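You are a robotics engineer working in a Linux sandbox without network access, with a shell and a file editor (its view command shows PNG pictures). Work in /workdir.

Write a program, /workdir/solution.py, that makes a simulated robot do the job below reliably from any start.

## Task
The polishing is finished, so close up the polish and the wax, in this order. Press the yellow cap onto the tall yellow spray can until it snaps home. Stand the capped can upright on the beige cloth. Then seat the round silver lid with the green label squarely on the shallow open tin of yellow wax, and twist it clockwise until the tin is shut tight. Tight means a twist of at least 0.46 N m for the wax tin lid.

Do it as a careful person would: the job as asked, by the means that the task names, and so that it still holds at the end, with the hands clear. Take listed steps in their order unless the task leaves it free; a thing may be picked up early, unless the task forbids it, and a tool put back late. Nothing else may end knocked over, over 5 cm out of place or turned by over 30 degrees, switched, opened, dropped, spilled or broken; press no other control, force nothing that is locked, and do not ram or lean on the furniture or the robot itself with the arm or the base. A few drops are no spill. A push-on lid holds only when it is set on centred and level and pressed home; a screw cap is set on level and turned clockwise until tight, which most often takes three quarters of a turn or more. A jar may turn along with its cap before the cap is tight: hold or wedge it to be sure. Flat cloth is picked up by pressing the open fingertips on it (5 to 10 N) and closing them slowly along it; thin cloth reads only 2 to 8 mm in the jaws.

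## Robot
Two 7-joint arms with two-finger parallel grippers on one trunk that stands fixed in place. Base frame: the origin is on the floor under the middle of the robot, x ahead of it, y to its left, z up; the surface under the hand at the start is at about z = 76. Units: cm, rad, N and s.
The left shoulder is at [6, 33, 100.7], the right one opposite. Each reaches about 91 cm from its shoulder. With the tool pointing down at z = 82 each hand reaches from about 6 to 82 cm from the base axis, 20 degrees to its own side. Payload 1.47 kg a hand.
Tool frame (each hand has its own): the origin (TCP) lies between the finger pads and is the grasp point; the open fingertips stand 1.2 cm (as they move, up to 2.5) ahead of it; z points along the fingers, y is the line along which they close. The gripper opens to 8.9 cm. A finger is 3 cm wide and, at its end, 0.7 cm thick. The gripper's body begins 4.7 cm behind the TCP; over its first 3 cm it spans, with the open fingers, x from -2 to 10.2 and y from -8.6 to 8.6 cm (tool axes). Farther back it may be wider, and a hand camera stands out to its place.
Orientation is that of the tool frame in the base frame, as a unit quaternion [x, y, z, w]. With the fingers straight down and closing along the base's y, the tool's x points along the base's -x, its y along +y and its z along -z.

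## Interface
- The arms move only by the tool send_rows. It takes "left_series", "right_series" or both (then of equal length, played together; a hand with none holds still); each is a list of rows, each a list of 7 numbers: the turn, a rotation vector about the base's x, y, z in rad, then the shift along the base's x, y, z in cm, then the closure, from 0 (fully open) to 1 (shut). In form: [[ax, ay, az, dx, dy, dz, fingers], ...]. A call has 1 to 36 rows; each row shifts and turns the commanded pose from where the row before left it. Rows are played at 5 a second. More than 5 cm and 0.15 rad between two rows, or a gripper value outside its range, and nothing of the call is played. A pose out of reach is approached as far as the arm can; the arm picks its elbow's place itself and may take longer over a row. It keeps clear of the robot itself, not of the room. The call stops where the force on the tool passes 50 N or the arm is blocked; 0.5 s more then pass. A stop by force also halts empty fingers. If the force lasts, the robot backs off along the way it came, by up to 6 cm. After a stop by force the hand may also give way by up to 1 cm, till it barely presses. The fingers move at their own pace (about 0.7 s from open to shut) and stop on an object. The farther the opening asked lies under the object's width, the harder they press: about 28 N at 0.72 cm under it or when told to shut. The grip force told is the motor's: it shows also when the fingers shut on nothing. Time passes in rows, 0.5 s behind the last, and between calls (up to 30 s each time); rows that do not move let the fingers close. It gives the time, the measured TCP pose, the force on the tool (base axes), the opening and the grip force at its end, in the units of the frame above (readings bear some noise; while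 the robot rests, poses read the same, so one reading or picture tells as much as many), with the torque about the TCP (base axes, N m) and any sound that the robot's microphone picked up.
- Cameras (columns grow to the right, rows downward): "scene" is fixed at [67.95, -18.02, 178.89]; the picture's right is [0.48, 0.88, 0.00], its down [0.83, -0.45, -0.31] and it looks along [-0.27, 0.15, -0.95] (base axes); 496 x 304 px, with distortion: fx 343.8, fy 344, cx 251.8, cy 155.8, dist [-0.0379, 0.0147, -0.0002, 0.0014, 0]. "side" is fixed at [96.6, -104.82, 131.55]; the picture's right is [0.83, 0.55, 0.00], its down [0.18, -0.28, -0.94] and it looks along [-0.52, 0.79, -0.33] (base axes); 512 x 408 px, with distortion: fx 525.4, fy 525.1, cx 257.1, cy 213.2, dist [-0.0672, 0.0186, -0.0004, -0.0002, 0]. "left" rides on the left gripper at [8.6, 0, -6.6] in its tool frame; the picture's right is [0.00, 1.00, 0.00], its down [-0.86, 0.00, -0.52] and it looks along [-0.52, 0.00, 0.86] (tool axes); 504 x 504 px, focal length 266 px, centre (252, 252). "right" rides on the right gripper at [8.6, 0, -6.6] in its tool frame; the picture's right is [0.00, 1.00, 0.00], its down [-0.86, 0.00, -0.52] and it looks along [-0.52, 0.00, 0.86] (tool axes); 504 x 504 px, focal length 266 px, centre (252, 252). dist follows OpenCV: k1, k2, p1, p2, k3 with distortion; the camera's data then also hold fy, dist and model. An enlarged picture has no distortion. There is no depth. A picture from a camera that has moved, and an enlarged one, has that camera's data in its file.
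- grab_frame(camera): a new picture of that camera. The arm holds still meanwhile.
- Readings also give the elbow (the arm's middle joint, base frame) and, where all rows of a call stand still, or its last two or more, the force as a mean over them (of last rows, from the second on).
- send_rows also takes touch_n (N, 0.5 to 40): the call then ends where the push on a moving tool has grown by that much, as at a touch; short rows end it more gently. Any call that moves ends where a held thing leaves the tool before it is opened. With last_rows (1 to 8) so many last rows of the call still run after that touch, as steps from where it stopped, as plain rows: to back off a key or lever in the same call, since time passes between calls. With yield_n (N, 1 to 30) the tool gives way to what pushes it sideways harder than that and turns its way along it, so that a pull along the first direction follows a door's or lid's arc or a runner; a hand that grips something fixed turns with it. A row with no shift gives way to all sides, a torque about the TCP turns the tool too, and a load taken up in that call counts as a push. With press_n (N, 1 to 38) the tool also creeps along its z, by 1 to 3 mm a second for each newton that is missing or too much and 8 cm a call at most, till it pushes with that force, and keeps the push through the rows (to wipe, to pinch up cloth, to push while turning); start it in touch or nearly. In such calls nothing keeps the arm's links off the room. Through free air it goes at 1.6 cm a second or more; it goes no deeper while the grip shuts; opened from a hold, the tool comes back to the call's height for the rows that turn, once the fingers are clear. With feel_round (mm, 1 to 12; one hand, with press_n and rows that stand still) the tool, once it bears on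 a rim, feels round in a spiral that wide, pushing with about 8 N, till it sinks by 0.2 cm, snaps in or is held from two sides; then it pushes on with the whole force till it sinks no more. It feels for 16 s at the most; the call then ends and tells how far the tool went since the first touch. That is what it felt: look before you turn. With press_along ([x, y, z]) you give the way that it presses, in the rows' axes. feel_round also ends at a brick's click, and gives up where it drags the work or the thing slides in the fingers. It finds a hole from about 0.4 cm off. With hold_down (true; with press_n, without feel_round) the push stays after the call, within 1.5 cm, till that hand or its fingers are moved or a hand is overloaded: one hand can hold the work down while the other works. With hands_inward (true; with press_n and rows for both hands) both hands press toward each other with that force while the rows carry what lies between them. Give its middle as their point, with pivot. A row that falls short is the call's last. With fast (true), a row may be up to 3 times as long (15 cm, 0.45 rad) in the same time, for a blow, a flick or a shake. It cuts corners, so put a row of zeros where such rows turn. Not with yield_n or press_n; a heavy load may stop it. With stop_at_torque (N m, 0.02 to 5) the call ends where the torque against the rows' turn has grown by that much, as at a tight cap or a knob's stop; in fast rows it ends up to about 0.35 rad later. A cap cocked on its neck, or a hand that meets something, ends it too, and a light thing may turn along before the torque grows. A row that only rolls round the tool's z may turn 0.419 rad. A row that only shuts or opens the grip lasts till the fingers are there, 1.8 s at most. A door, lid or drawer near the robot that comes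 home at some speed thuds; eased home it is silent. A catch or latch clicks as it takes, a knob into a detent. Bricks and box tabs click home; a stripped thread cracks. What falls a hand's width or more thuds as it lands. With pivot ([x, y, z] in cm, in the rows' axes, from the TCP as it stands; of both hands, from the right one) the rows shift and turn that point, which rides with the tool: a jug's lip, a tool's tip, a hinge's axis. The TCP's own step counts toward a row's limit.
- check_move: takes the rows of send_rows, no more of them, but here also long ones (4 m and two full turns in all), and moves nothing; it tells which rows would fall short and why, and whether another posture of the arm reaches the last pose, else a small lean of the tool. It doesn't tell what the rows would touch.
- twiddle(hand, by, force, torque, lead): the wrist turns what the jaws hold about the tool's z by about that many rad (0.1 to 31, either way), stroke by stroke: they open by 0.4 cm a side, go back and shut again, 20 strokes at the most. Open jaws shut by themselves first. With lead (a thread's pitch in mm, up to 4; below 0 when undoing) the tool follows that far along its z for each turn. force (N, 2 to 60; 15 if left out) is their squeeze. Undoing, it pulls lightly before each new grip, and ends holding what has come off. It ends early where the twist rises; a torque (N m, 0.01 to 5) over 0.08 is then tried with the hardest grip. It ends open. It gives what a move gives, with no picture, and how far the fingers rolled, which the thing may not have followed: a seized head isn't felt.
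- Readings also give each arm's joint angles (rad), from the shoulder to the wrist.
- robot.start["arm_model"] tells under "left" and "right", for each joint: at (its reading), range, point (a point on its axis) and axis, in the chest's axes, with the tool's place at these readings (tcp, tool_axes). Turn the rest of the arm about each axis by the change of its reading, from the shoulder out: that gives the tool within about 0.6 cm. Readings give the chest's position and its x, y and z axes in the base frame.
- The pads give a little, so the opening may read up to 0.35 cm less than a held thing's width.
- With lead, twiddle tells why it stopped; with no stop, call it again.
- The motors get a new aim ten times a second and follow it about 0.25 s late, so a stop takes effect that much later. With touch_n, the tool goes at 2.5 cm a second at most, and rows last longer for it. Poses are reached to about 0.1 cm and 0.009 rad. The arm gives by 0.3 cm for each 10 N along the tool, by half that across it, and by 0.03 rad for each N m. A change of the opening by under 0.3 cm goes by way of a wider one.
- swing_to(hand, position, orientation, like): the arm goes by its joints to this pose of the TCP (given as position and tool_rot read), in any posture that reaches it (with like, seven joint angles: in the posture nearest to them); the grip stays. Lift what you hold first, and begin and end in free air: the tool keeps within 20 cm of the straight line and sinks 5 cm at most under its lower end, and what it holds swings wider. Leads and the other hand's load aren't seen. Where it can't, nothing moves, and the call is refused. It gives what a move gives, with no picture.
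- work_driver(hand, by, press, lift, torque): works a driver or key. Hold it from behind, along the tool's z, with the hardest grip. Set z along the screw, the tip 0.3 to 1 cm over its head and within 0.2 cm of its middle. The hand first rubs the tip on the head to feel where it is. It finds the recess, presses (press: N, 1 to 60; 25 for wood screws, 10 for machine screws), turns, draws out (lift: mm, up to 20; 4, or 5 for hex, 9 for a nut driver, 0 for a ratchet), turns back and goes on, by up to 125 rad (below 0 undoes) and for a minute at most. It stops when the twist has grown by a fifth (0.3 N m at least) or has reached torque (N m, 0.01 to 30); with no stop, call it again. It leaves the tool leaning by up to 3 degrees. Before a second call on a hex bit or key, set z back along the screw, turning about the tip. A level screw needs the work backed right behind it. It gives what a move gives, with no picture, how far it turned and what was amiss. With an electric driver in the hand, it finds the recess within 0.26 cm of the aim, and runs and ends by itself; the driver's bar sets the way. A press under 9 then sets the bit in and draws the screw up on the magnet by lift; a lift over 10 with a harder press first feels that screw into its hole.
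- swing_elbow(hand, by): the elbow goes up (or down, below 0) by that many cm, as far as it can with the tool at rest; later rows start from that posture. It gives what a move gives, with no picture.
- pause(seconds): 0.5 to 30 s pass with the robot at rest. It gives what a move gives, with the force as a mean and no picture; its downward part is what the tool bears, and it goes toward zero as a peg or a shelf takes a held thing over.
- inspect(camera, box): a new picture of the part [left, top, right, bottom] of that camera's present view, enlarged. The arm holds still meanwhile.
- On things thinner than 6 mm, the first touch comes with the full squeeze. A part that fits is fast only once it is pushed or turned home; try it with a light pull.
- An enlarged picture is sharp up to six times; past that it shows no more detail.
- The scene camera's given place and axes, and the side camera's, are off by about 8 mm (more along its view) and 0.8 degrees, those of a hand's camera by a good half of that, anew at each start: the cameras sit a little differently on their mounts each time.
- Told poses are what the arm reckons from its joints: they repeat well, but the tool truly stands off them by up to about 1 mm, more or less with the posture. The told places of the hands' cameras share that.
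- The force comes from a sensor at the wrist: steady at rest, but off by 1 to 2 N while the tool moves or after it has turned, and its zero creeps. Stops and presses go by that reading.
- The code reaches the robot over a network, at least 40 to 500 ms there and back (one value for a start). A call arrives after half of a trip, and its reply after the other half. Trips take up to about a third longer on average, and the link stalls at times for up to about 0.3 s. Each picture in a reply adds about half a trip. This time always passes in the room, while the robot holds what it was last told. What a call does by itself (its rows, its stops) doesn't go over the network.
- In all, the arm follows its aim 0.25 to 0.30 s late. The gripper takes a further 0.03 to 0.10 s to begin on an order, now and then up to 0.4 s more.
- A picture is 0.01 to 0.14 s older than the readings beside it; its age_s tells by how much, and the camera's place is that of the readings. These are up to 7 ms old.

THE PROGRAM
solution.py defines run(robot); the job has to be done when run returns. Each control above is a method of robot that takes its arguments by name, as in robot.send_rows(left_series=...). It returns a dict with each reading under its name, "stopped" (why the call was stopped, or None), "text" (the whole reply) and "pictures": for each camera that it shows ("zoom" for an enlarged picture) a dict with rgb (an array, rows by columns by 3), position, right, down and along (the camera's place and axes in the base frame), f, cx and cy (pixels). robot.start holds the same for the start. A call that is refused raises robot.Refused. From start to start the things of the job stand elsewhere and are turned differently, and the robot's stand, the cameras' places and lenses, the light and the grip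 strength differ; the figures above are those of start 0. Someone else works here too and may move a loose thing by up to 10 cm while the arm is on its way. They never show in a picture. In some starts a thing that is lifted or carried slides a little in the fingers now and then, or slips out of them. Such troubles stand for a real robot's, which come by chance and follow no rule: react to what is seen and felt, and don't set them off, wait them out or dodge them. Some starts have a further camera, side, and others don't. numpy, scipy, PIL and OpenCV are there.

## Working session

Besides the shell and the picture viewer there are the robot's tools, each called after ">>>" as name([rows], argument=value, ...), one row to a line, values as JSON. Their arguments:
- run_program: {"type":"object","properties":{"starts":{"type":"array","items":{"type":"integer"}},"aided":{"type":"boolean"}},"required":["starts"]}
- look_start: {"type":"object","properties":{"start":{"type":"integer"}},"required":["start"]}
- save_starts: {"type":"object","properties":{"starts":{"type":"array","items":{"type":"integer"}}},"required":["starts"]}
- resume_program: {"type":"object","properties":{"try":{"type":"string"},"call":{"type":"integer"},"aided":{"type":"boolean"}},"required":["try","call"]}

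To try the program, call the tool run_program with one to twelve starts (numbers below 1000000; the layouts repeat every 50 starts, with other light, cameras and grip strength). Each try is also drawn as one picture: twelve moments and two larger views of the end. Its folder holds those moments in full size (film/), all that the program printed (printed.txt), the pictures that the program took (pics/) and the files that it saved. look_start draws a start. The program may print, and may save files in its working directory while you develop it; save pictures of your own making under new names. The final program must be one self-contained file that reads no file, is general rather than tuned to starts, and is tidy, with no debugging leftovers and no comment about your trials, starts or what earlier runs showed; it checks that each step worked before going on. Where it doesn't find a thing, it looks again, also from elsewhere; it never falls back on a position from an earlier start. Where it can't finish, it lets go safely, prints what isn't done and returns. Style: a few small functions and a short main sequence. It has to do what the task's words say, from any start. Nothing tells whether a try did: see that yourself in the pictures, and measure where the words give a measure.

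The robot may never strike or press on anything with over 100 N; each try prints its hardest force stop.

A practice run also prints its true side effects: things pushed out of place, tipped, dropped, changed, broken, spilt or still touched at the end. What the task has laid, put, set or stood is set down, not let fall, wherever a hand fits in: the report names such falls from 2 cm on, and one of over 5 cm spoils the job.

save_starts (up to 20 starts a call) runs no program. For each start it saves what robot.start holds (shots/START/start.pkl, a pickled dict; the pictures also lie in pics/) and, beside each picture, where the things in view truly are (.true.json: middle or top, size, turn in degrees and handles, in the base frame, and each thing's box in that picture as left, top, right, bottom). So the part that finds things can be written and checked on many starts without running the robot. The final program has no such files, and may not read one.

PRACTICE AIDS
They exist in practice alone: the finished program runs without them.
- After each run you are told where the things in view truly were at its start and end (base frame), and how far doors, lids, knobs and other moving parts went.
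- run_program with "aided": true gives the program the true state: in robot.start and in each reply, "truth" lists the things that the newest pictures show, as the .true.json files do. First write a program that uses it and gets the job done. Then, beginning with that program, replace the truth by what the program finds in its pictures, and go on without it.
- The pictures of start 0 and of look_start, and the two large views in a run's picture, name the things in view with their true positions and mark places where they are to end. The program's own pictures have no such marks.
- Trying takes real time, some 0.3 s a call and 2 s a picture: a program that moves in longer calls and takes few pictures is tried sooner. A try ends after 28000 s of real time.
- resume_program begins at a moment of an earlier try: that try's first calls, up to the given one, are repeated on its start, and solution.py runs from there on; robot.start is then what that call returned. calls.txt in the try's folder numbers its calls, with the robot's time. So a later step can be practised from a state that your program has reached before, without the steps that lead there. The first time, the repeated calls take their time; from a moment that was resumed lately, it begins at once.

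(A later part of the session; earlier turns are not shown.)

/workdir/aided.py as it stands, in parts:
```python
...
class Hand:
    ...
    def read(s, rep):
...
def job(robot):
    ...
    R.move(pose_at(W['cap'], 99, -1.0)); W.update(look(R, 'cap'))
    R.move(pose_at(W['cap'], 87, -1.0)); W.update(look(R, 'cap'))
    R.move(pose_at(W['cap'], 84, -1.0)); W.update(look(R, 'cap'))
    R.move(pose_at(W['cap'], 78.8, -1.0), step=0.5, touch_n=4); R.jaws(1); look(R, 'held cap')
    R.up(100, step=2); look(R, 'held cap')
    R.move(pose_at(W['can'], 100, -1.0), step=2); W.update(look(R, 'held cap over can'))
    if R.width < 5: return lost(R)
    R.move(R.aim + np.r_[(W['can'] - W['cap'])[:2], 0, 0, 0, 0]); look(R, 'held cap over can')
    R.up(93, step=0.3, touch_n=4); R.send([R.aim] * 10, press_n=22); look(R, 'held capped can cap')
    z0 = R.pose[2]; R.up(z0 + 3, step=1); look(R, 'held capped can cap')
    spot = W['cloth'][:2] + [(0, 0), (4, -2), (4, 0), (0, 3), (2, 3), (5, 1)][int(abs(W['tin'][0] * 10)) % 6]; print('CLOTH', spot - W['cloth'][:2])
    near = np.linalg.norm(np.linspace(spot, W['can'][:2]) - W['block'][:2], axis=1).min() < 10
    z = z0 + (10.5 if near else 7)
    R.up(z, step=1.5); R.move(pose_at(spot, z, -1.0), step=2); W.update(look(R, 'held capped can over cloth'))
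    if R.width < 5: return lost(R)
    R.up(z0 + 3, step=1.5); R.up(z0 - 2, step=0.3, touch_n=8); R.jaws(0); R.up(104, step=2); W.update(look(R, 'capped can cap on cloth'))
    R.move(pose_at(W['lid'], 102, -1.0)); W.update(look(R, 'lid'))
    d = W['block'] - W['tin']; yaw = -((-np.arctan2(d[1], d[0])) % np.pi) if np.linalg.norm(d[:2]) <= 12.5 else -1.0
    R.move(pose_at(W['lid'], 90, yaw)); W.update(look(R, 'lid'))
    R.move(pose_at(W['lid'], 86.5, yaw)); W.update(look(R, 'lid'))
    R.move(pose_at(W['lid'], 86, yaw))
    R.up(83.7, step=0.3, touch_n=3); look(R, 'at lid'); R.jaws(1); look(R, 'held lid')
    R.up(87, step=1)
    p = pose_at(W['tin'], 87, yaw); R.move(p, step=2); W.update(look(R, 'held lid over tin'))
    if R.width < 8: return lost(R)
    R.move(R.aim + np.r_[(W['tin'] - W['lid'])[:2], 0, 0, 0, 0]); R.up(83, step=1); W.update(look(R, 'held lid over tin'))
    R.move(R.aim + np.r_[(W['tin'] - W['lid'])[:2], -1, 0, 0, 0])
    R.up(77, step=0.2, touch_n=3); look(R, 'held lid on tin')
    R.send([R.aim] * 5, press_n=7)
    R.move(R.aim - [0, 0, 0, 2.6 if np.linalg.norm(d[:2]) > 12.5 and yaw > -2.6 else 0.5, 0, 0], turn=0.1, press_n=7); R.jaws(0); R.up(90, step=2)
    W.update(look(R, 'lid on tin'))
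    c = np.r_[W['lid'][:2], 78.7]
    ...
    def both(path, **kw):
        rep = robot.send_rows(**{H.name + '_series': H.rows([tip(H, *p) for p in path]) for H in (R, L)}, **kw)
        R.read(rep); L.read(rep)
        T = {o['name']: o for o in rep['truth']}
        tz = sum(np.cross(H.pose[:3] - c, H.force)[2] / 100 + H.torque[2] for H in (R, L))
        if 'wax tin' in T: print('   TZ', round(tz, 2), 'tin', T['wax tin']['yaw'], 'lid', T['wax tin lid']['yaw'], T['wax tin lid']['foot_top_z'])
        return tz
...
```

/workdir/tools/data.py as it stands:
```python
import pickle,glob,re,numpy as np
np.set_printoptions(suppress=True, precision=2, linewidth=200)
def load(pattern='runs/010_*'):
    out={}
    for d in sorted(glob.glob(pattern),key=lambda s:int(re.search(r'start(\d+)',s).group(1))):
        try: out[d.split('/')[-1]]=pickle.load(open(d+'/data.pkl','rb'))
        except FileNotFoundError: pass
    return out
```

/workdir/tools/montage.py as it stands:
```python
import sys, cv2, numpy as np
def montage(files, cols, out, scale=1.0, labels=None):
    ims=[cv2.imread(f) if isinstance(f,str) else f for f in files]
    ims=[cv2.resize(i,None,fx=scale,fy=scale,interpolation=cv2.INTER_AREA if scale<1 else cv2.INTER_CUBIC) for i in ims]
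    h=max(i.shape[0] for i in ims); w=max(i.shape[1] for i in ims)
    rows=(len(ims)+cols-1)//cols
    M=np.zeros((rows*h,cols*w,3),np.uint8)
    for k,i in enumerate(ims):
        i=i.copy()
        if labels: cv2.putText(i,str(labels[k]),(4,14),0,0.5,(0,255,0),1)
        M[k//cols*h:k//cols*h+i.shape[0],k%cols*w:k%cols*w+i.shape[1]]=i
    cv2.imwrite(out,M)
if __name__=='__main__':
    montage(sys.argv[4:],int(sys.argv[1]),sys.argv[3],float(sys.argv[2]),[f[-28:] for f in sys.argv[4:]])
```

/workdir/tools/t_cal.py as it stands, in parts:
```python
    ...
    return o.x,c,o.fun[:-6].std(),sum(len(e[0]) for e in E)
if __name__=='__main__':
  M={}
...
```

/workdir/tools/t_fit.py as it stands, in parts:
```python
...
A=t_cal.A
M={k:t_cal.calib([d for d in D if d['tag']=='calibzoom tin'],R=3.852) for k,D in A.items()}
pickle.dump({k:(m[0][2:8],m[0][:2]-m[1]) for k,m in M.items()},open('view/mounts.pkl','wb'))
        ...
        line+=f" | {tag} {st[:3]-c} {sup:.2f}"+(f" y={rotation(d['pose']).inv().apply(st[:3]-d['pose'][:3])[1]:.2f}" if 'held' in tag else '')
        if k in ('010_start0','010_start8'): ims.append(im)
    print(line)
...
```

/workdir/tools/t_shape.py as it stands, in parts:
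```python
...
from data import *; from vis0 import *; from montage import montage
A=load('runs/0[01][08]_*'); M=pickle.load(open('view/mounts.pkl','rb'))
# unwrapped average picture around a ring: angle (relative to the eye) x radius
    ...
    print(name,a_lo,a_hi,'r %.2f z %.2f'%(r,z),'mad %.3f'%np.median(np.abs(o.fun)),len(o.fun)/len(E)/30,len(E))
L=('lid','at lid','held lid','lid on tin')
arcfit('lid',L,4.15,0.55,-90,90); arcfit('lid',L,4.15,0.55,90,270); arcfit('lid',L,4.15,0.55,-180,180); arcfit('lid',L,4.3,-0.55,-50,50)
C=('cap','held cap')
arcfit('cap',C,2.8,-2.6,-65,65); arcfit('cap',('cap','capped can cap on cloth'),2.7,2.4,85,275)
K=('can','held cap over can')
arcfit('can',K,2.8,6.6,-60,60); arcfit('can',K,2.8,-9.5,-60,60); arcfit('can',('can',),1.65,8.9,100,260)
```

View /workdir/view/a.png

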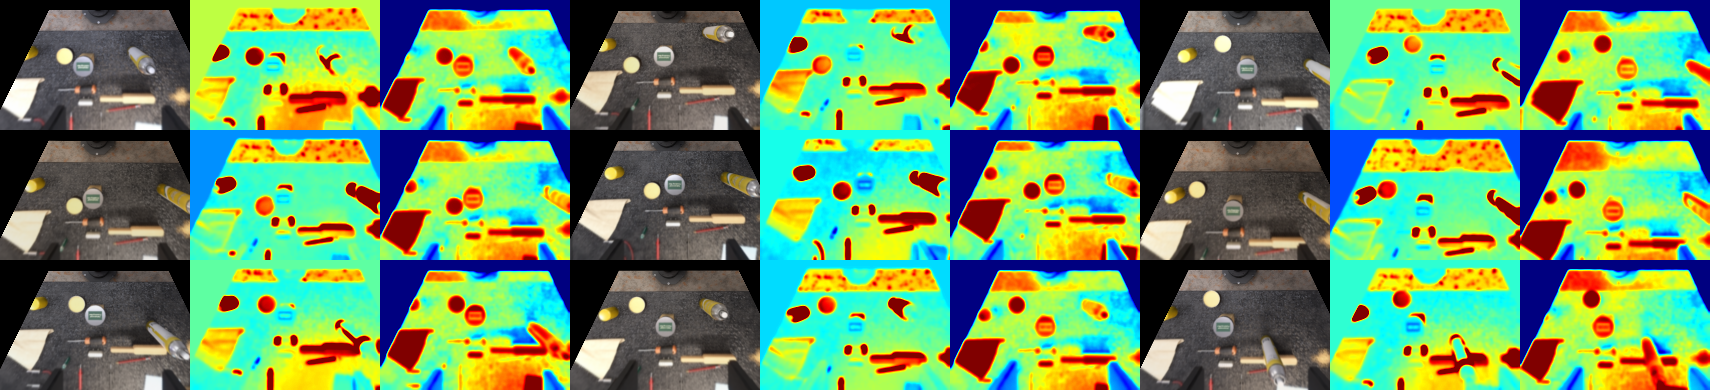

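```bash
cd /workdir && python3 - <<'E'
import pickle,json,glob,numpy as np
for s in range(20):
    S=pickle.load(open(f'shots/{s}/start.pkl','rb')); T={}
    for f in glob.glob(f'shots/{s}/pics/*.true.json'):
        for t in json.load(open(f))['things']: T[t['name']]=t
    print(s,np.round(S['left_position']),np.round(S['right_position']),np.round(S['left_joint angles'][6],1),np.round(S['right_joint angles'][6],1),'block',T['maple test block']['yaw'],T['maple test block']['centre'][:2],'can',T.get('furniture polish can',{}).get('centre'),'tin',T.get('wax tin',{}).get('centre'))
print(T['polishing cloth'])
print([j['range'] for j in S['arm_model']['left']['joints']] if 'joints' in S['arm_model']['left'] else S['arm_model']['left'].keys())
E
for s in 0 7 9; do head -4 runs/010_start$s/printed.txt | grep -o '^[lr] [0-9.]* \[[^]]*\]\| q \[[^]]*\]' | tr '\n' ' '; echo; done; grep -m1 -B1 -A1 "body" runs/010_start7/printed.txt | cut -c1-420; python3 -c "import sys,scipy,numpy,cv2;print(sys.version,scipy.__version__,numpy.__version__,cv2.__version__)"
```

```text
0 [ 38.  10. 115.] [ 35. -17. 111.] -2.5 -2.4 block -90.0 [45.0, 3.0] can [41.1, 25.5, 85.7] tin [42.7, -7.7, 77.1]
1 [ 37.  27. 113.] [ 38. -10. 116.] -2.5 -2.5 block -90.0 [40.0, 8.0] can [46.3, 43.7, 85.7] tin [31.1, 8.7, 77.1]
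2 [ 37.  13. 117.] [ 55. -33. 110.] -2.5 -2.7 block -90.0 [40.0, 8.0] can [30.5, 28.6, 85.7] tin [45.8, -8.4, 77.1]
3 [ 38.  26. 116.] [ 46.  -4. 111.] -2.5 -2.5 block -90.0 [45.0, 13.0] can [46.1, 43.3, 85.7] tin [35.9, 1.3, 77.1]
4 [ 35.  18. 117.] [ 37. -14. 114.] -2.3 -2.4 block -90.0 [50.0, 13.0] can [45.4, 28.2, 85.7] tin [47.1, -25.4, 77.1]
5 [ 33.  22. 117.] [ 38. -10. 111.] -2.3 -2.5 block -90.0 [45.0, 8.0] can [43.7, 41.3, 85.7] tin [51.2, -1.7, 77.1]
6 [ 33.  21. 119.] [ 32.  -4. 114.] -2.4 -2.3 block -90.0 [40.0, 13.0] can [38.7, 38.1, 85.7] tin [44.6, 2.1, 77.1]
7 [ 32.  63. 114.] [ 38. -10. 117.] 2.3 -2.5 block -90.0 [50.0, 8.0] can [47.5, 41.3, 85.7] tin [43.6, -10.1, 77.1]
8 [ 32.  22. 116.] [ 48.  -9. 114.] -2.4 -2.6 block -90.0 [40.0, 8.0] can [47.6, 34.7, 85.7] tin [36.5, -1.8, 77.1]
9 [ 36.  15. 117.] [ 38. -11. 115.] -2.4 -2.5 block -90.0 [45.0, 8.0] can [36.8, 26.5, 85.7] tin [37.0, -6.8, 77.1]
10 [ 37.  12. 114.] [ 36. -14. 115.] -2.5 -2.5 block -90.0 [45.0, 3.0] can [55.3, 21.8, 85.7] tin [34.4, -4.3, 77.1]
11 [ 36.  16. 109.] [ 36. -15. 119.] -2.4 -2.5 block -90.0 [45.0, 13.0] can [33.7, 15.3, 85.7] tin [35.6, -3.2, 77.1]
12 [ 36.  14. 111.] [ 35. -17. 115.] -2.5 -2.4 block -90.0 [40.0, 3.0] can [37.4, 25.7, 85.7] tin [40.7, -9.5, 77.1]
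13 [ 37.  14. 112.] [ 36. -16. 119.] -2.4 -2.4 block -90.0 [50.0, 8.0] can [40.2, 15.2, 85.7] tin [45.8, -9.6, 77.1]
14 [ 36.  16. 109.] [ 38.  -8. 112.] -2.5 -2.5 block -90.0 [45.0, 8.0] can [46.5, 34.1, 85.7] tin [47.9, -4.6, 77.1]
15 [ 37.  14. 119.] [ 37. -13. 119.] -2.4 -2.5 block -90.0 [40.0, 8.0] can [48.1, 23.0, 85.7] tin [32.3, -1.6, 77.1]
16 [ 35.  17. 113.] [ 36. -14. 117.] -2.3 -2.4 block -90.0 [40.0, 3.0] can [45.0, 40.1, 85.7] tin [40.5, -15.5, 77.1]
17 [ 36.  15. 115.] [ 35. -18. 119.] -2.4 -2.4 block -90.0 [45.0, 8.0] can [44.7, 19.8, 85.7] tin [38.3, -8.2, 77.1]
18 [ 35.  18. 119.] [ 36. -16. 110.] -2.4 -2.5 block -90.0 [50.0, 3.0] can [43.6, 40.2, 85.7] tin [41.5, -11.7, 77.1]
19 [ 37.  14. 116.] [ 32. -23. 116.] -2.4 -2.4 block -90.0 [40.0, 3.0] can [49.9, 12.4, 85.7] tin [43.7, -6.7, 77.1]
{'name': 'polishing cloth', 'centre': [56.6, -32.0, 76.8], 'corners': [[70.4, -30.9, 76.1], [50.6, -19.0, 76.1], [49.9, -38.7, 76.9], [60.9, -44.9, 76.1]], 'top_z': 79.2, 'own_corners': [[50.6, -19.0, 76.1], [58.4, -34.1, 76.1], [60.9, -44.9, 76.1], [70.4, -30.9, 76.1]], 'lies_open': 0.7, 'box': [0, 224, 84, 307]}
dict_keys(['at', 'range', 'point', 'axis', 'slides', 'tcp', 'tool_axes'])
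r 0.0 [ 35.35 -16.81 110.87  -0.     0.     0.  ]  q [ 1.19 -0.55 -0.48  2.07 -0.25  1.57 -2.37] l 0.0 [ 37.74  10.4  115.1    0.     0.     0.  ]  q [ 0.92 -0.27 -0.24  1.78 -0.07  1.62 -2.46] l 3.1 [ 38.03  39.91 111.97   0.     0.     0.  ]  q [ 0.79 -0.68 -0.64  2.04 -0.39  1.67 -2.92] 
r 0.0 [ 37.83 -10.04 117.01  -0.     0.     0.  ]  q [ 0.8  -0.23 -0.14  1.7  -0.04  1.68 -2.48] l 0.0 [ 32.11  63.36 114.21   0.     0.     0.  ]  q [-0.72 -0.23 -0.12  1.78 -0.03  1.59  2.31] l 2.2 [ 37.95  39.96 111.95   0.     0.     0.  ]  q [-0.56 -0.51  0.24  2.06  0.12  1.58  2.8 ] 
r 0.0 [ 37.58 -11.26 114.98  -0.     0.     0.  ]  q [ 0.92 -0.29 -0.25  1.8  -0.07  1.62 -2.47] l 0.0 [ 36.33  14.58 116.64   0.     0.     0.  ]  q [ 1.17 -0.41 -0.45  1.82 -0.18  1.7  -2.41] l 2.0 [ 37.96  40.01 111.99  -0.    -0.    -0.  ]  q [ 0.98 -0.79 -0.72  2.03 -0.49  1.74 -2.81] 
   look over stereo
l 13.7 [ 40.83  25.55 110.82   1.05   0.    -0.  ] f [-1.6 -0.1  0.2] tz 0.06 w 8.89 0.1 q [-2.24 -1.65  0.4   1.83  1.19  2.71  3.06] left hand out of reach, approached as far as the arm can: row 8 (row 8: the arm would meet the robot's body; short by 0.4 cm and 0.052 rad)
   look can can [47.5, 41.3, 85.7] 0
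3.13.15 (main, Aug  5 2026, 12:25:43) [GCC 15.3.0] 1.16.1 2.3.5 4.12.0
```

```bash
mkdir -p /workdir/src && cd /workdir && cat > src/a_things.py <<'E'
"""Cap the polish, stand it on the cloth, then screw the lid tight on the wax tin.

Lengths are in cm. A tool pose is [x, y, z, yaw, pitch, roll]; with no turn the
fingers point down and the hand's camera is on the side of the robot.
"""
from dataclasses import dataclass, field, replace

import cv2
import numpy as np
from scipy.ndimage import gaussian_filter1d
from scipy.optimize import least_squares
from scipy.spatial.transform import Rotation

BENCH = 76.0
UP = np.array([0.0, 0.0, 1.0])
DOWN = Rotation.from_quat([0, 1, 0, 0])


class Setback(Exception):
    """A step did not work and has to be begun again."""


def rotation(pose):
    return Rotation.from_euler("ZYX", pose[3:]) * DOWN


def pose_at(point, z, yaw, pitch=0.0, tool_point=(0, 0, 0)):
    """The pose that puts a point of the tool at height z over a point of the bench."""
    pose = np.array([point[0], point[1], z, yaw, pitch, 0.0])
    pose[:3] -= rotation(pose).apply(tool_point)
    return pose


def apart(a, b):
    """Distance as seen from above."""
    return np.linalg.norm(np.asarray(a)[..., :2] - np.asarray(b)[..., :2], axis=-1)


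def arc(radius, height, half_angle=np.pi, count=12):
    """Points on a circle round z, to both sides of x."""
    angles = half_angle * ((2 * np.arange(count) + 1) / count - 1)
    return np.c_[radius * np.cos(angles), radius * np.sin(angles), np.full(count, height)]


def arcs(*specs):
    return np.vstack([arc(*spec) for spec in specs])


# ---------------------------------------------------------------- the things

@dataclass(eq=False)
class Thing:
    """A round thing: its shape and colours about its centre, and where it was last seen."""
    name: str
    radius: float
    height: float
    rings: tuple = ()      # (radius, height) of the circles that make up its outline
    patches: tuple = ()    # (colour, points, whether they show it); x faces the camera
    seam: tuple = ()       # a circle whose near half shows as an edge
    edges: str = "light"   # the picture layer in which its outline is clearest
    grip: float = 0.0      # height of the TCP over its centre when gripped standing
    centre: np.ndarray = None
    axis: np.ndarray = field(default_factory=UP.copy)

    @property
    def upright(self):
        return self.axis[2] > np.cos(0.15)

    @property
    def lying(self):
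        return abs(self.axis[2]) < 0.7

    @property
    def half_height(self):
        return abs(self.axis[2]) * self.height / 2 + np.hypot(*self.axis[:2]) * self.radius

    @property
    def top(self):
        return self.centre[2] + self.half_height


def make_things():
    body = (("label", arcs((2.85, 3, 1), (2.85, -2, 1), (2.85, -7, 1)), True),
            ("yellow", arcs((4.5, -10, 1.7)), False))
    can = Thing("spray can", 2.85, 19.5, ((2.83, -9.75), (2.83, 6.75), (1.6, 8.4)),
                body + (("yellow", arcs((2.85, 5.9, 1.2)), True),
                        ("yellow", arcs((2, 7.8), (1, 8.5)), False)),
                seam=(2.83, 6.75), grip=5.75)
    capped = Thing("capped can", 2.85, 21.6,
                   ((2.83, -10.8), (2.83, 5.6), (2.74, 10.35), (2.35, 10.8)),
                   body + (("yellow", arcs((2.8, 6, 1), (2.8, 9, 1), (1.7, 10.8)), True),
                           ("yellow", arcs((-4, 10.8, 1.5)), False)), grip=6.6)
    cap = Thing("yellow cap", 2.85, 5.2, ((2.83, -2.62), (2.74, 2.15), (2.35, 2.6)),
                (("yellow", arcs((2.3, -2.2), (2.3, 2.2), (1, 0)), True),
                 ("yellow", arcs((5.2, 0)), False)), grip=0.2)
    tin = Thing("wax tin", 4.0, 2.2, ((3.852, 1.1),),
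                (("wax", arcs((1.5, 1), (3.2, 1)), True), ("wax", arcs((4.8, 1)), False)),
                edges="yellowness")
    lid = Thing("tin lid", 4.3, 1.1, ((4.17, 0.35),),
                (("green", arcs((1.2, 0.5), (1.8, 0.5)), True),
                 ("grey", arcs((3.9, 0.5)), True), ("green", arcs((5, 0.5)), False)), grip=0.15)
    cloth = Thing("cloth", 8.0, 0.6,
                  patches=(("beige", arcs((2, 0), (5, 0)), True),
                           ("beige", arcs((6.5, 0), (8, 0, np.pi, 24)), True),
                           ("beige", arcs((16, 0)), False)))
    return can, capped, cap, tin, lid, cloth


E
cat > src/b_vision.py <<'E'
# ---------------------------------------------------------------- seeing

class View:
    """A picture from a hand's camera; mount is how far that camera sits off its told place."""

    def __init__(self, picture, mount):
        self.mount = mount
        self.origin = np.array(picture["position"])
        self.axes = np.array([picture["right"], picture["down"], picture["along"]]).T
        self.focal, self.middle = picture["f"], np.array([picture["cx"], picture["cy"]]) - 0.5
        self.layers = colour_layers(picture["rgb"].astype(np.float32))

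    @property
    def eye(self):
        return self.origin + self.axes @ self.mount[:3]

    def project(self, points):
        local = (points - self.eye) @ (self.axes @ Rotation.from_rotvec(self.mount[3:]).as_matrix())
        return local[..., :2] / np.maximum(local[..., 2:], 0.5) * self.focal + self.middle

    def sample(self, layer, pixels):
        """Values at these pixels, with a last axis for channels; NaN where nothing is seen."""
        grid = pixels.reshape(len(pixels), -1, 2).astype(np.float32)
        values = cv2.remap(self.layers[layer], grid, None, cv2.INTER_LINEAR, borderValue=[np.nan] * 4)
        return values.reshape(*pixels.shape[:-1], -1)

    def hide(self, points):
        """Blank what a convex body with these corners covers."""
        hull = cv2.convexHull(self.project(points).astype(np.int32))
        for layer in self.layers.values():
            cv2.fillConvexPoly(layer, hull, [np.nan] * 4)


def colour_layers(rgb):
    r, g, b = np.moveaxis(cv2.GaussianBlur(rgb, (0, 0), 0.8), 2, 0)
    yellowness = (np.minimum(r, g) - b) / (np.maximum(r, g) + 15)
    hue = (g + 5) / (r + 5)
    soft = np.log(cv2.GaussianBlur(rgb, (0, 0), 4) + 10)
    soft -= np.median(soft[len(soft) // 4:len(soft) // 2], axis=(0, 1))
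    brightness = (r + g) / np.median(r + g + 1)
    yellow = (yellowness > 0.4) & (hue > 0.68) & (hue < 1.03)
    grey = np.ptp([r, g, b], axis=0) < 0.2 * (g + 15)
    layers = {
        "light": np.log(rgb + 30),
        "yellowness": 3 * yellowness,
        "yellow": yellow,
        "grey": grey,
        "label": yellow | (brightness > 1.15),
        "wax": (yellowness > 0.1) & (yellowness < 0.55) & (hue > 0.78) & (hue < 1.1) & (brightness > 1.3),
        "green": (g - r > 0.13 * (g + 15)) & (b < 1.02 * g) & (b > 0.55 * g),
        "beige": (yellowness > -0.02) & (yellowness < 0.33) & (hue > 0.8) & (hue < 1.06) & (brightness > 1.5),
        "bare": (np.abs(soft[..., 0] - soft[..., 2]) < 0.11) & (np.abs(soft.mean(2)) < 0.5),
    }
    return {name: np.ascontiguousarray(layer, np.float32) for name, layer in layers.items()}


def facing(view, centres, axis):
    """Axes (as rows) of a round thing, with x turned toward the camera."""
    y = np.cross(axis, view.eye - centres + 1e-6)
    y /= np.linalg.norm(y, axis=-1, keepdims=True)
    return np.stack([np.cross(y, axis), y, np.broadcast_to(axis, y.shape)], axis=-2)


def colour_match(view, thing, centres):
    """How well, from 0 to 1, the picture shows the thing's colours at each of these centres."""
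    axes, score = facing(view, centres, thing.axis), 1.0
    for colour, points, shown in thing.patches:
        values = view.sample(colour, view.project(points @ axes + centres[:, None]))[..., 0]
        seen = np.maximum(np.isfinite(values).sum(1), 0.4 * len(points))
        share = np.nansum(values, axis=1) / seen
        score = score * (share if shown else 1 - share)
    return score


def surface(view, thing, margin=0.0):
    """Points on the thing's rings, in the base frame."""
    points = np.vstack([arc(radius + margin, height, count=72) for radius, height in thing.rings])
    return points @ facing(view, thing.centre, thing.axis) + thing.centre


def outline(view, thing):
    """Points on the thing's visible edges, and the edges' directions in the picture."""
    points = surface(view, thing)
    pixels = view.project(points)
    hull = cv2.convexHull(pixels.astype(np.float32), returnPoints=False).ravel()
    hull = np.r_[hull, hull[0]]
    run = np.r_[0, np.cumsum(np.linalg.norm(np.diff(pixels[hull], axis=0), axis=1))]
    stops = np.linspace(0, run[-1], 90, endpoint=False)
    curves = [np.column_stack([np.interp(stops, run, column) for column in points[hull].T])]
    if thing.seam:
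        curves.append(arc(*thing.seam, 1.1, 40) @ facing(view, thing.centre, thing.axis) + thing.centre)
    along = np.vstack([np.gradient(view.project(curve), axis=0) for curve in curves])
    return np.vstack(curves), along / (np.linalg.norm(along, axis=1, keepdims=True) + 1e-9)


def match_edges(view, thing, reach):
    """Pair outline points with edges in the picture up to reach away.

    Gives the points, their pixels, the edges' normals (cm per pixel) and how many points were in sight.
    """
    points, along = outline(view, thing)
    across = along[:, ::-1] * [1, -1]
    scale = view.focal / np.maximum((points - view.eye) @ view.axes[:, 2:], 0.5)
    steps = np.arange(-30, 31)
    stride = np.maximum(reach * scale, 3) / 20 * across
    lines = view.project(points)[:, None] + steps[:, None] * stride[:, None]
    strips = np.mean([view.sample(thing.edges, lines + (side * scale * along)[:, None])
                      for side in np.linspace(-0.15, 0.15, 7)], axis=0)
    slope = 7.5 * np.linalg.norm(gaussian_filter1d(strips, 3, axis=1, order=1, truncate=2.5), axis=2)
    in_sight = np.isfinite(slope[:, 30])
    slope, each = np.nan_to_num(slope), np.arange(len(points))
    shifts = np.mgrid[-20:21, -20:21].reshape(2, -1).T
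    shifted = np.rint(shifts @ across.T).astype(int)
    expected = shifted[np.sqrt(slope)[each, shifted + 30].sum(1).argmax()]
    best = np.where(np.abs(steps - expected[:, None]) <= 9, slope, 0).argmax(1)
    good = in_sight & (slope[each, best] > 0.15) & (np.abs(steps[best] - expected) < 9)
    return points[good], lines[each, best][good], (across / scale)[good], in_sight.sum()


def fit(views, thing, motions, calibrate=False):
    """Move the thing along these motions (rows of shift and turn) till its outline lies on the edges.

    With calibrate the camera's mount is fitted too. Gives the share of the outline that fits.
    """
    mount = views[0].mount
    for reach in (1.5, 0.7, 0.35, 0.2, 0.2):
        matches = [match_edges(view, thing, reach) for view in views]

        def misses(x):
            motion = x[:len(motions)] @ motions
            turn = Rotation.from_rotvec(motion[3:]).as_matrix().T
            if calibrate:
                mount[:] = x[len(motions):]
            errors = [((view.project((points - thing.centre) @ turn + thing.centre + motion[:3]) - pixels)
                       * normals).sum(1) for view, (points, pixels, normals, _) in zip(views, matches)]
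            return np.concatenate([mount * np.repeat([0.03, 5], 3), motion * np.repeat([0.05, 0.3], 3), *errors])

        start = np.r_[np.zeros(len(motions)), mount if calibrate else []]
        x = least_squares(misses, start, loss="cauchy", f_scale=reach / 5, max_nfev=20).x
        errors = misses(x)[12:]
        motion = x[:len(motions)] @ motions
        thing.centre = thing.centre + motion[:3]
        thing.axis = Rotation.from_rotvec(motion[3:]).apply(thing.axis)
    in_sight = max(sum(match[3] for match in matches), 30 * len(views))
    return np.exp(-(errors / 0.07) ** 2).sum() / in_sight


E
cat > tools/t2.py <<'E'
import sys,time; sys.path.insert(0,'tools')
from data import *
exec(open('src/a_things.py').read()+open('src/b_vision.py').read())
A=load(); M=pickle.load(open('view/mounts.pkl','rb'))
T=dict(zip('can capped cap tin lid cloth'.split(),make_things()))
E6=np.eye(6); rng=np.random.default_rng(0)
def mkview(d,m):
    v=View(d['pic'],m); w=d['width']/2; tip=2.6-1.3*(w/4.44)**2
    for s in (-1,1):
        v.hide(rotation(d['pose']).apply([[x,s*y,z] for x in (-1.6,1.6) for y,z in ((w,tip),(w+1,tip),(w,-4.7),(w+4.2,-4.7))])+d['pose'][:3])
    return v
if __name__=='__main__':
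  for k,D in A.items():
    m,off=M[k]; line=k[4:]
    for tag,name,i,n in (('cap','cap',-1,2),('held cap over can','cap',0,0),('lid','lid',-1,3),('held lid over tin','lid',0,0),('can','can',-1,2),('held cap over can','can',0,2),('held lid over tin','tin',0,2),('lid on tin','lid',0,3)):
        ds=[d for d in D if d['tag']==tag]
        if not ds or (k=='010_start11' and 'over' in tag): continue
        d=ds[i]; v=mkview(d,m); c=np.array(d['truth'][name]['centre'])+np.r_[off,0]
        t=replace(T[name],centre=c+np.r_[rng.uniform(-.6,.6,2),0 if n==2 else rng.uniform(-.5,.5)])
        if 'held' in tag and n:
            h=tag.split()[1]; v.hide(surface(v,replace(T[h],centre=np.array(d['truth'][h]['centre']),rings=((T[h].radius,-T[h].height/2),(T[h].radius,T[h].height/2))),0.25))
        R=rotation(d['pose'])
        s=fit([v],t,E6[:n] if n else np.vstack([E6[:3],np.r_[0,0,0,R.apply([0,1,0])]]))
        e=R.inv().apply(t.centre-c)
        line+=f"|{name} {e[:3 if n!=2 else 2]} {s:.2f}".replace('  ',' ')
        if not n: line+=f" Y{R.inv().apply(t.centre-d['pose'][:3])[1]:.2f} P{np.degrees(R.inv().apply(t.axis)[0]):.1f}"
    print(line)
E
time python3 tools/t2.py
```

```text
start0|cap [-0.01 -0.01] 0.91|cap [ 1.57 -1.35 0.87] 0.25 Y-1.40 P-0.6|lid [-0.04 0.01 -0.01] 0.91|lid [-0.04 -0.02 0.06] 0.80 Y0.04 P0.3|can [0.01 0.05] 0.56|can [-0.13 -0.01] 0.70|tin [ 0.03 -0. ] 0.81|lid [-0.05 -0.01 0.03] 0.88
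start2|cap [ 0.03 -0.03] 0.87|cap [-0.05 -0.07 0.2 ] 0.81 Y-0.18 P-1.1|lid [ 0.07 -0.05 -0.04] 0.95|lid [ 0.18 -0.04 0.26] 0.67 Y-0.11 P5.4|can [-0.  -0.02] 0.52|can [-0.1 -0.02] 0.68|tin [ 0.02 -0.03] 0.91|lid [ 0.07 -0.1 -0.07] 0.89
start3|cap [0.11 0.04] 0.86|cap [0.04 0.06 0.23] 0.84 Y0.07 P0.7|lid [ 0.1  0.04 -0.01] 0.95|lid [0.57 0.05 0. ] 0.77 Y0.08 P2.9|can [0.08 0.01] 0.43|can [0.  0.03] 0.72|tin [0.15 0.03] 0.80|lid [0.02 0.04 0.04] 0.83
start5|cap [-0.02 -0.02] 0.90|cap [ 2.36 -0.99 1.26] 0.38 Y-0.92 P-0.6|lid [-0.01 -0.02 -0.01] 0.96|lid [-0.05 0.  0.12] 0.85 Y0.09 P0.3|can [-0.03 0. ] 0.53|can [-0.09 -0.04] 0.63|tin [-0.02 -0.01] 0.92|lid [ 0.02 -0.03 0.09] 0.91
start6|cap [ 0.07 -0.02] 0.83|cap [ 0.2  0.32 -0.15] 0.42 Y0.30 P-9.8|lid [-0.02 -0.  0.03] 0.95|lid [ 1.33 -1.79 0.35] 0.20 Y-1.81 P0.7|can [ 0.08 -0.05] 0.45|can [-0.06 0.06] 0.66|tin [ 0.02 -0.03] 0.82|lid [-0.02 0.01 0.08] 0.89
start7|cap [0.06 0.04] 0.92|cap [ 1.21 0.06 -0.15] 0.66 Y0.02 P26.8|lid [ 0.06 0.01 -0.04] 0.97|lid [ 0.49 -0.03 0.02] 0.81 Y0.02 P3.7|can [0.01 0.03] 0.50|can [-0.05 -0.01] 0.72|tin [0.07 0.03] 0.91|lid [ 0.12 -0.02 -0.05] 0.87
start8|cap [0.05 0.03] 0.80|cap [-0.04 0.04 0.22] 0.83 Y-0.06 P0.2|lid [ 0.02 -0.03 0.04] 0.91|lid [0.04 0.03 0.07] 0.84 Y0.03 P0.3|can [ 0.06 -0.03] 0.49|can [-0.02 0.04] 0.72|tin [0.07 0.02] 0.66|lid [0.01 0.01 0.03] 0.87
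start9|cap [ 0.14 -0.04] 0.53|cap [-0.14 0.03 0.31] 0.95 Y-0.07 P-0.9|lid [-0.1  0.04 0.12] 0.98|lid [-0.13 0.04 0.13] 0.98 Y-0.06 P0.3|can [ 0.14 -0.02] 0.48|can [-0.16 0.04] 0.58|tin [0.  0.04] 0.89|lid [-0.07 0.05 0.15] 0.95
start10|cap [ 0.07 -0.02] 0.87|cap [ 0.24 0.04 -0.32] 0.70 Y0.16 P-3.0|lid [ 0.06 -0.01 0.02] 0.96|lid [ 0.01 -0.01 0.05] 0.96 Y0.19 P0.8|can [-0.84 0.32] 0.33|can [-0.07 0.01] 0.67|tin [0.11 0.01] 0.75|lid [0.05 0.02 0.03] 0.86
start11|cap [-0.03 -0.03] 0.94|can [-0.01 -0.03] 0.52
real	0m3.564s
user	0m3.469s
sys	0m0.238s
```

```bash
cd /workdir && python3 - <<'E'
import sys; sys.path.insert(0,'tools')
from t2 import *
for k in ('010_start9','010_start10','010_start2'):
    D=A[k]; print(k,M[k][1])
    for d in D:
        if d['hand']=='right' and d['tag'] in('calib tin','held cap','held lid','held lid over tin','held cap over can'):
            R=rotation(d['pose']); p=d['pic']
            ax=np.array([p['right'],p['down'],p['along']]).T
            nom=R.as_matrix()@np.array([[0,1,0],[-0.8563,0,-0.5165],[-0.5165,0,0.8563]]).T
            h=d['tag'].split()[1]
            print('  ',d['tag'][:12],d['pose'][3].round(1),p['position']-d['pose'][:3]-R.apply([8.6,0,-6.6]),np.degrees(Rotation.from_matrix(ax@nom.T).as_rotvec()), (np.array(d['truth'][h]['centre'])-d['pose'][:3]) if 'held' in d['tag'] else '')
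E
```

```text
010_start9 [ 0.01 -0.17]
   calib tin -0.0 [-0.05 -0.11  0.06] [-0.04  0.04  0.13] 
   calib tin -1.5 [ 0.02 -0.07  0.07] [-0.16  0.09 -0.07] 
   calib tin -3.1 [ 0.03 -0.07  0.11] [-0.    0.07  0.03] 
   calib tin -4.6 [ 0.02 -0.14  0.08] [ 0.03  0.13 -0.03] 
   calib tin -3.1 [ 0.02 -0.11  0.12] [-0.07  0.02 -0.02] 
   held cap -1.0 [-0.05 -0.05  0.11] [0.04 0.03 0.01] [-0.01  0.07 -0.07]
   held cap -1.0 [-0.01 -0.05  0.11] [-0.11  0.01  0.04] [-0.02  0.   -0.12]
   held cap ove -1.0 [-0.03 -0.09  0.09] [-0.08  0.06  0.07] [-0.03  0.   -0.06]
   held cap ove -1.0 [-0.   -0.05  0.1 ] [ 0.    0.04 -0.1 ] [-0.07  0.04 -0.05]
   held lid -1.0 [-0.02 -0.07  0.07] [-0.1   0.02 -0.06] [ 0.03  0.01 -0.22]
   held lid ove -1.0 [-0.01 -0.08  0.13] [-0.08  0.07  0.03] [-0.01 -0.01 -0.16]
   held lid ove -1.0 [-0.01 -0.05  0.09] [-0.07  0.   -0.06] [-0.02 -0.03 -0.23]
010_start10 [0.12 0.12]
   calib tin 0.0 [0.05 0.03 0.13] [ 0.24  0.01 -0.06] 
   calib tin -1.5 [0.05 0.13 0.13] [0.12 0.06 0.06] 
   calib tin -3.1 [0.12 0.12 0.11] [0.12 0.07 0.12] 
   calib tin -4.6 [0.12 0.06 0.1 ] [ 0.08 -0.02  0.08] 
   calib tin -3.1 [0.09 0.08 0.1 ] [ 0.11  0.07 -0.14] 
   held cap -1.0 [0.06 0.11 0.08] [ 0.01 -0.04 -0.03] [ 0.02  0.03 -0.1 ]
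   held cap -1.0 [0.12 0.13 0.09] [ 0.03  0.07 -0.16] [ 0.   -0.04 -0.16]
   held cap ove -1.0 [0.02 0.08 0.15] [ 0.08  0.02 -0.03] [-0.03 -0.05 -0.14]
   held cap ove -1.0 [0.08 0.1  0.09] [ 0.01 -0.08 -0.18] [ 0.05 -0.07 -0.18]
   held lid -1.0 [0.1  0.12 0.12] [ 0.09  0.   -0.13] [-0.05  0.02 -0.07]
   held lid ove -1.0 [0.11 0.16 0.09] [ 0.05  0.02 -0.14] [-0.03  0.11 -0.15]
   held lid ove -1.0 [0.11 0.04 0.13] [ 0.05  0.   -0.13] [-0.03 -0.07 -0.05]
010_start2 [-0.08 -0.06]
   calib tin -0.0 [-0.17 -0.08  0.1 ] [-0.06 -0.13 -0.  ] 
   calib tin -1.5 [-0.09 -0.    0.07] [-0.08  0.08  0.21] 
   calib tin -3.1 [-0.05 -0.07  0.12] [-0.02  0.04  0.09] 
   calib tin -4.6 [-0.06 -0.12  0.13] [0.06 0.02 0.13] 
   calib tin -3.1 [-0.04 -0.11  0.12] [-0.03 -0.05 -0.02] 
   held cap -1.0 [-0.12 -0.03  0.09] [-0.06 -0.08 -0.03] [-0.06  0.01 -0.18]
   held cap -1.0 [-0.11 -0.02  0.11] [-0.06 -0.04 -0.01] [ 0.04  0.02 -0.22]
   held cap ove -1.0 [-0.09 -0.06  0.04] [-0.1   0.02  0.01] [ 0.   -0.02 -0.28]
   held cap ove -1.0 [-0.12 -0.03  0.12] [-0.06 -0.12  0.02] [ 0.01  0.08 -0.2 ]
   held lid -1.0 [-0.16 -0.05  0.1 ] [-0.09 -0.05  0.11] [-0.04 -0.02 -0.13]
   held lid ove -1.0 [-0.12 -0.08  0.11] [-0.02 -0.08  0.09] [ 0.03  0.01 -0.17]
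   held lid ove -1.0 [-0.16 -0.03  0.14] [-0.07  0.06  0.12] [-0.05 -0.01 -0.13]
```

```bash
cd /workdir && python3 - <<'E'
import re
s=open('src/b_vision.py').read()
s=s.replace('''    across = along[:, ::-1] * [1, -1]
''','''    across = along[:, ::-1] * [1, -1]
''')
s=s.replace('''    slope = 7.5 * np.linalg.norm(gaussian_filter1d(strips, 3, axis=1, order=1, truncate=2.5), axis=2)
''','''    change = 7.5 * gaussian_filter1d(strips, 3, axis=1, order=1, truncate=2.5)
    slope = np.linalg.norm(change, axis=2) * np.where(change[..., 0] < 0, 1, POL)
''')
s=s.replace('def fit(views, thing, motions, calibrate=False):','def fit(views, thing, motions, calibrate=False, first=1.0):')
s=s.replace('for reach in (1.5, 0.7, 0.35, 0.2, 0.2):','for reach in np.geomspace(first, 0.2, 4):')
open('src/b_vision.py','w').write(s)
E
cat > tools/t3.py <<'E'
import sys; sys.path.insert(0,'tools')
import t2
from t2 import *
t2.POL=float(sys.argv[1]) if __name__=='__main__' else 0.4
MM={}
for k,D in A.items():
    for h in ('left','right'):
        b=np.mean([d['pic']['position']-d['pose'][:3]-rotation(d['pose']).apply([8.6,0,-6.6]) for d in D if d['hand']==h],0)
        for d in D:
            if d['hand']==h: d['pic']['position']=d['pic']['position']-b
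    m=np.zeros(6); ds=[d for d in D if d['tag']=='calibzoom tin']; c=np.array(ds[0]['truth']['tin']['centre'])
    t=replace(T['tin'],centre=c+[.5,.5,0]); s=fit([mkview(d,m) for d in ds],t,E6[:2],True,2.0); MM[k]=m
if __name__=='__main__':
  if len(sys.argv)>2: exec(sys.argv[2])
  for name,tags in (('cap',('held cap','held cap over can')),('lid',('held lid','held lid over tin')),('capped',('held capped can over cloth',))):
    out=[]
    for k,D in A.items():
        for d in D:
            if d['tag'] in tags and d['width']>5:
                v=mkview(d,MM[k]); R=rotation(d['pose']); X,Y,Z=R.as_matrix().T
                c=np.array(d['truth'][name.replace('capped','cap')]['centre'])-[0,0,8.2*(name=='capped')]
                mot=np.array([[*X,0,0,0],[*Z,0,0,0],[0,0,0,*Y]])
                g=c+X*rng.uniform(-.7,.7)+Z*rng.uniform(-.7,.7); res=[]
                for o in (0*X,X,-X,Z,-Z):
                    t=replace(T[name],centre=g+0.6*o); res.append((fit([v],t,mot,first=0.6),t))
                s,t=max(res,key=lambda r:r[0]); e=R.inv().apply(t.centre-c)
                out.append([e[0],e[2],np.degrees(R.inv().apply(t.axis)[0]),s])
    out=np.array(out); print(name,len(out),'mean',out.mean(0),'sd',out.std(0),'min',out.min(0),'max',out.max(0))
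  print(out)
E
for p in 1 0.4 0.15; do echo POL $p; python3 tools/t3.py $p | head -2; done; echo both; python3 tools/t3.py 0.4 "T['lid']=replace(T['lid'],rings=((4.17,.35),(4.2,-.68)),seam=(4.17,.35)); T['cap']=replace(T['cap'],edges='yellowness')"
```

```text
POL 1
cap 38 mean [-0.05  0.14 -1.26  0.8 ] sd [0.18 0.29 3.13 0.08] min [ -0.23  -1.56 -15.95   0.61] max [0.91 0.34 8.2  0.95]
lid 27 mean [0.02 0.06 0.52 0.84] sd [0.16 0.07 0.88 0.08] min [-0.24 -0.03 -0.34  0.68] max [0.49 0.25 2.88 0.97]
POL 0.4
cap 38 mean [-0.04  0.11 -1.32  0.79] sd [0.2  0.28 3.81 0.1 ] min [ -0.23  -1.3  -18.94   0.6 ] max [0.75 0.34 7.45 0.93]
lid 27 mean [-0.02  0.07  0.34  0.84] sd [0.1  0.06 0.57 0.1 ] min [-0.22 -0.02 -0.24  0.59] max [0.16 0.26 2.3  0.97]
POL 0.15
cap 38 mean [-0.07  0.19 -0.6   0.73] sd [0.13 0.14 2.29 0.12] min [-0.29 -0.32 -4.45  0.46] max [0.47 0.62 6.44 0.94]
lid 27 mean [-0.03  0.08  0.45  0.8 ] sd [0.11 0.07 0.67 0.13] min [-0.22 -0.04 -0.47  0.53] max [0.16 0.27 2.32 0.96]
both
cap 38 mean [-0.02  0.14 -0.45  0.75] sd [0.15 0.15 2.68 0.12] min [-0.19 -0.58 -3.84  0.54] max [0.63 0.26 8.32 0.96]
lid 27 mean [-0.1   0.15  1.02  0.75] sd [0.12 0.05 0.63 0.09] min [-0.27  0.07  0.09  0.5 ] max [0.38 0.24 3.25 0.86]
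capped 9 mean [-0.34  0.27  3.31  0.52] sd [0.56 0.23 3.85 0.12] min [-1.52 -0.15  0.23  0.29] max [ 0.66  0.79 13.35  0.7 ]
[[-0.7   0.32  2.13  0.46]
 [ 0.66 -0.15  5.46  0.43]
 [-0.15  0.22  2.22  0.57]
 [-1.52  0.79 13.35  0.29]
 [-0.42  0.29  2.14  0.5 ]
 [-0.08  0.18  1.06  0.48]
 [-0.15  0.25  0.23  0.7 ]
 [-0.64  0.29  2.96  0.58]
 [-0.07  0.2   0.27  0.68]]
```

```bash
cd /workdir && cat >> tools/t3.py <<'E'
def draw(d,v,t,size=440):
    im=cv2.resize(d['pic']['rgb'][...,::-1].copy(),None,fx=3,fy=3,interpolation=cv2.INTER_CUBIC)
    im=(255*(im/255.)**0.7).astype(np.uint8)
    hid=cv2.resize(np.isnan(v.layers['yellow']).astype(np.uint8),None,fx=3,fy=3,interpolation=0)>0; im[hid,0]=120
    P,_=outline(v,t); uv=v.project(P); _,px,_,_=match_edges(v,t,0.2)
    lo=np.maximum((uv.min(0)*3-40).astype(int),0); hi=(uv.max(0)*3+40).astype(int); r=max(1,int((hi-lo).max()/size*1.6))
    for p in uv: cv2.circle(im,tuple(int(round(3*x+1)) for x in p),r,(0,0,255),-1)
    for p in px: cv2.circle(im,tuple(int(round(3*x+1)) for x in p),r,(255,255,0),-1)
    im=im[lo[1]:hi[1],lo[0]:hi[0]]; k=size/max(im.shape); return cv2.resize(im,None,fx=k,fy=k,interpolation=cv2.INTER_AREA)
E
python3 - <<'E'
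import sys; sys.path.insert(0,'tools')
from t3 import *
from montage import montage
ims=[]
for k in ('010_start0','010_start6','010_start7','010_start9'):
    for tag,name in (('held cap over can','cap'),('held capped can over cloth','capped')):
        d=[d for d in A[k] if d['tag']==tag][0]; v=mkview(d,MM[k])
        t=replace(T[name],centre=np.array(d['truth']['cap']['centre'])-[0,0,8.2*(name=='capped')]); ims.append(draw(d,v,t))
montage(ims,4,'view/a.png')
E
```

```text
(no output)
```

View /workdir/view/a.png

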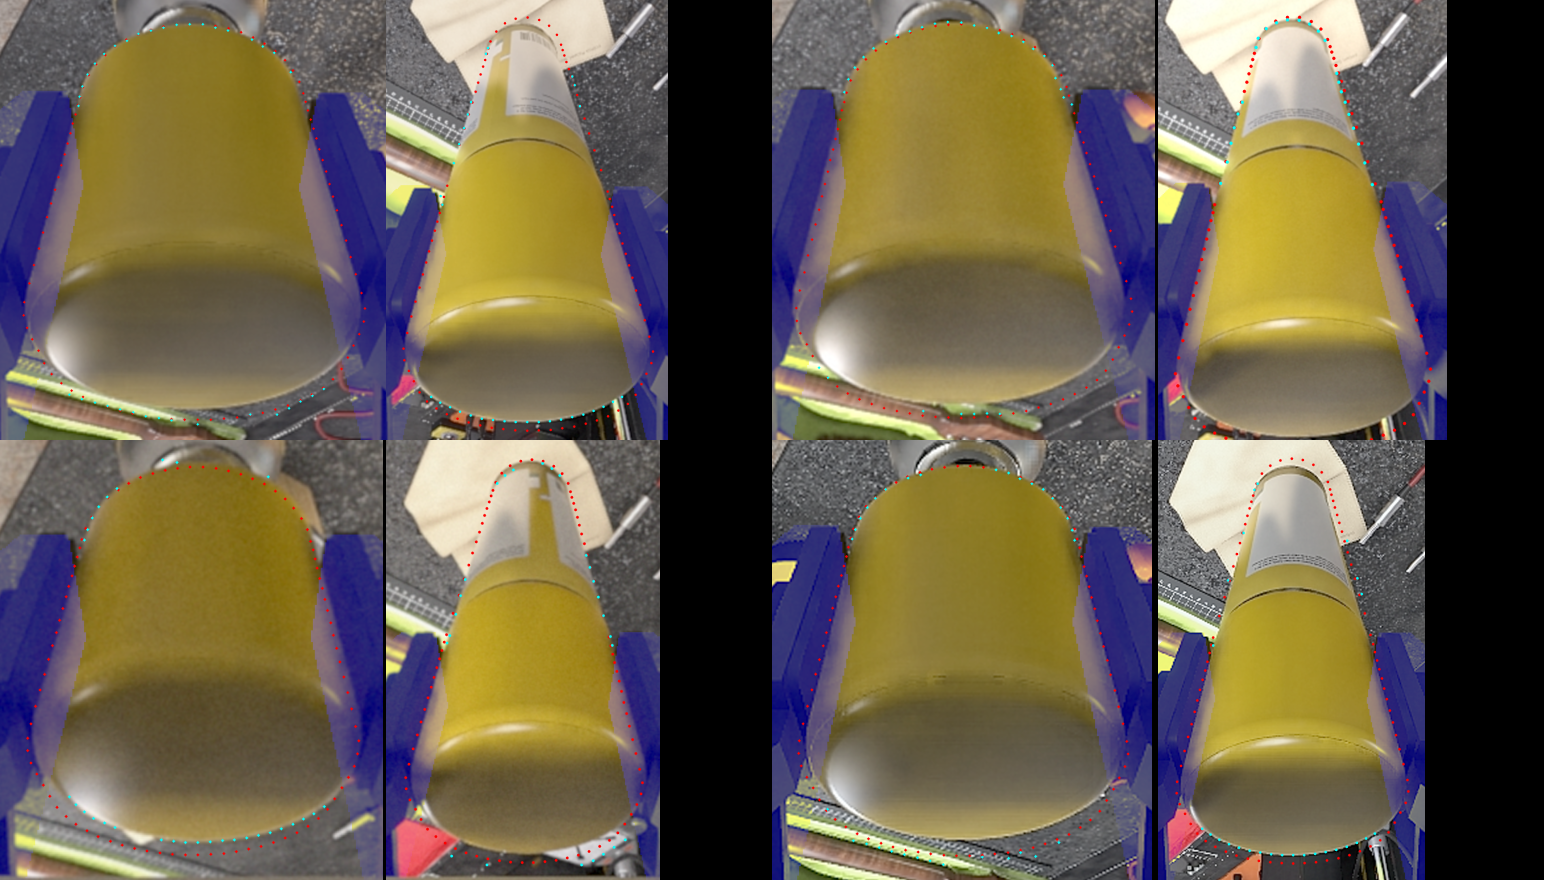

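```bash
cd /workdir && cat > tools/t_shape2.py <<'E'
import sys; sys.path.insert(0,'tools')
from t3 import *
def sdist(v,t,px):
    h=cv2.convexHull(v.project(surface(v,t)).astype(np.float32),returnPoints=False).ravel(); H=v.project(surface(v,t))[h]
    e=np.roll(H,-1,0)-H; n=e[:,::-1]*[1,-1]/np.linalg.norm(e,axis=1)[:,None]
    return ((px[:,None]-H)*n).sum(2).max(1)
def shape(name,tags,mk,x):
    items=[]
    for k,D in A.items():
        for d in D:
            tn=name.replace('capped','cap')
            if d['tag'] in tags and d['hand']=='right' and tn in d['truth'] and d['truth'][tn]['tilt']==0:
                c=np.array(d['truth'][tn]['centre']); c[2]=np.mean(d['truth'][tn]['foot_top_z']+[c[2]])
                if name=='capped':
                    if k in('010_start2','010_start5'): continue
                    c[2]-=8.2
                items.append((View(d['pic'],MM[k]),c))
    x=np.array(x,float); x0=x.copy()
    for reach in (0.6,0.4,0.25):
        Ms=[match_edges(v,replace(T[name],rings=mk(x),seam=(),centre=c),reach) for v,c in items]
        f=lambda x:np.concatenate([sdist(v,replace(T[name],rings=mk(x),centre=c),m[1])*np.linalg.norm(m[2],axis=1) for (v,c),m in zip(items,Ms)]+[(x-x0)*0.3])
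        o=least_squares(f,x,loss='cauchy',f_scale=0.08,diff_step=1e-3,max_nfev=8); x=o.x
    print(name,len(items),x,'mad',np.median(np.abs(o.fun)))
shape('cap',('cap','held cap','held cap over can'),lambda x:((x[0],x[1]),(x[2],x[3]),(x[4],x[5])),[2.83,-2.62,2.78,1.9,2.4,2.45])
shape('can',('can',),lambda x:((x[0],x[1]),(x[2],x[3]),(x[4],x[5])),[2.7,-9.6,2.8,6.75,1.6,8.4])
shape('capped',('held capped can cap','held capped can over cloth','capped can cap on cloth'),lambda x:((x[0],x[1]),(x[2],5.6),(x[3],x[4]),(x[5],x[6])),[2.6,-10.6,2.83,2.78,10.1,2.4,10.65])
shape('lid',('lid','at lid','held lid','lid on tin'),lambda x:((x[0],x[1]),),[4.17,.35])
E
time python3 tools/t_shape2.py
```

```text
cap 52 [ 2.81 -2.69  2.77  2.08  2.62  2.3 ] mad 0.033066438671650246
can 10 [  2.77 -10.21   2.81   6.04   1.73   8.21] mad 0.046043775737083716
capped 13 [ 2.71 -9.47  2.81  2.77 10.21  2.65 10.45] mad 0.03714953938465948
lid 53 [4.17 0.32] mad 0.035243003944085666
real	0m12.550s
user	0m13.392s
sys	0m1.356s
```

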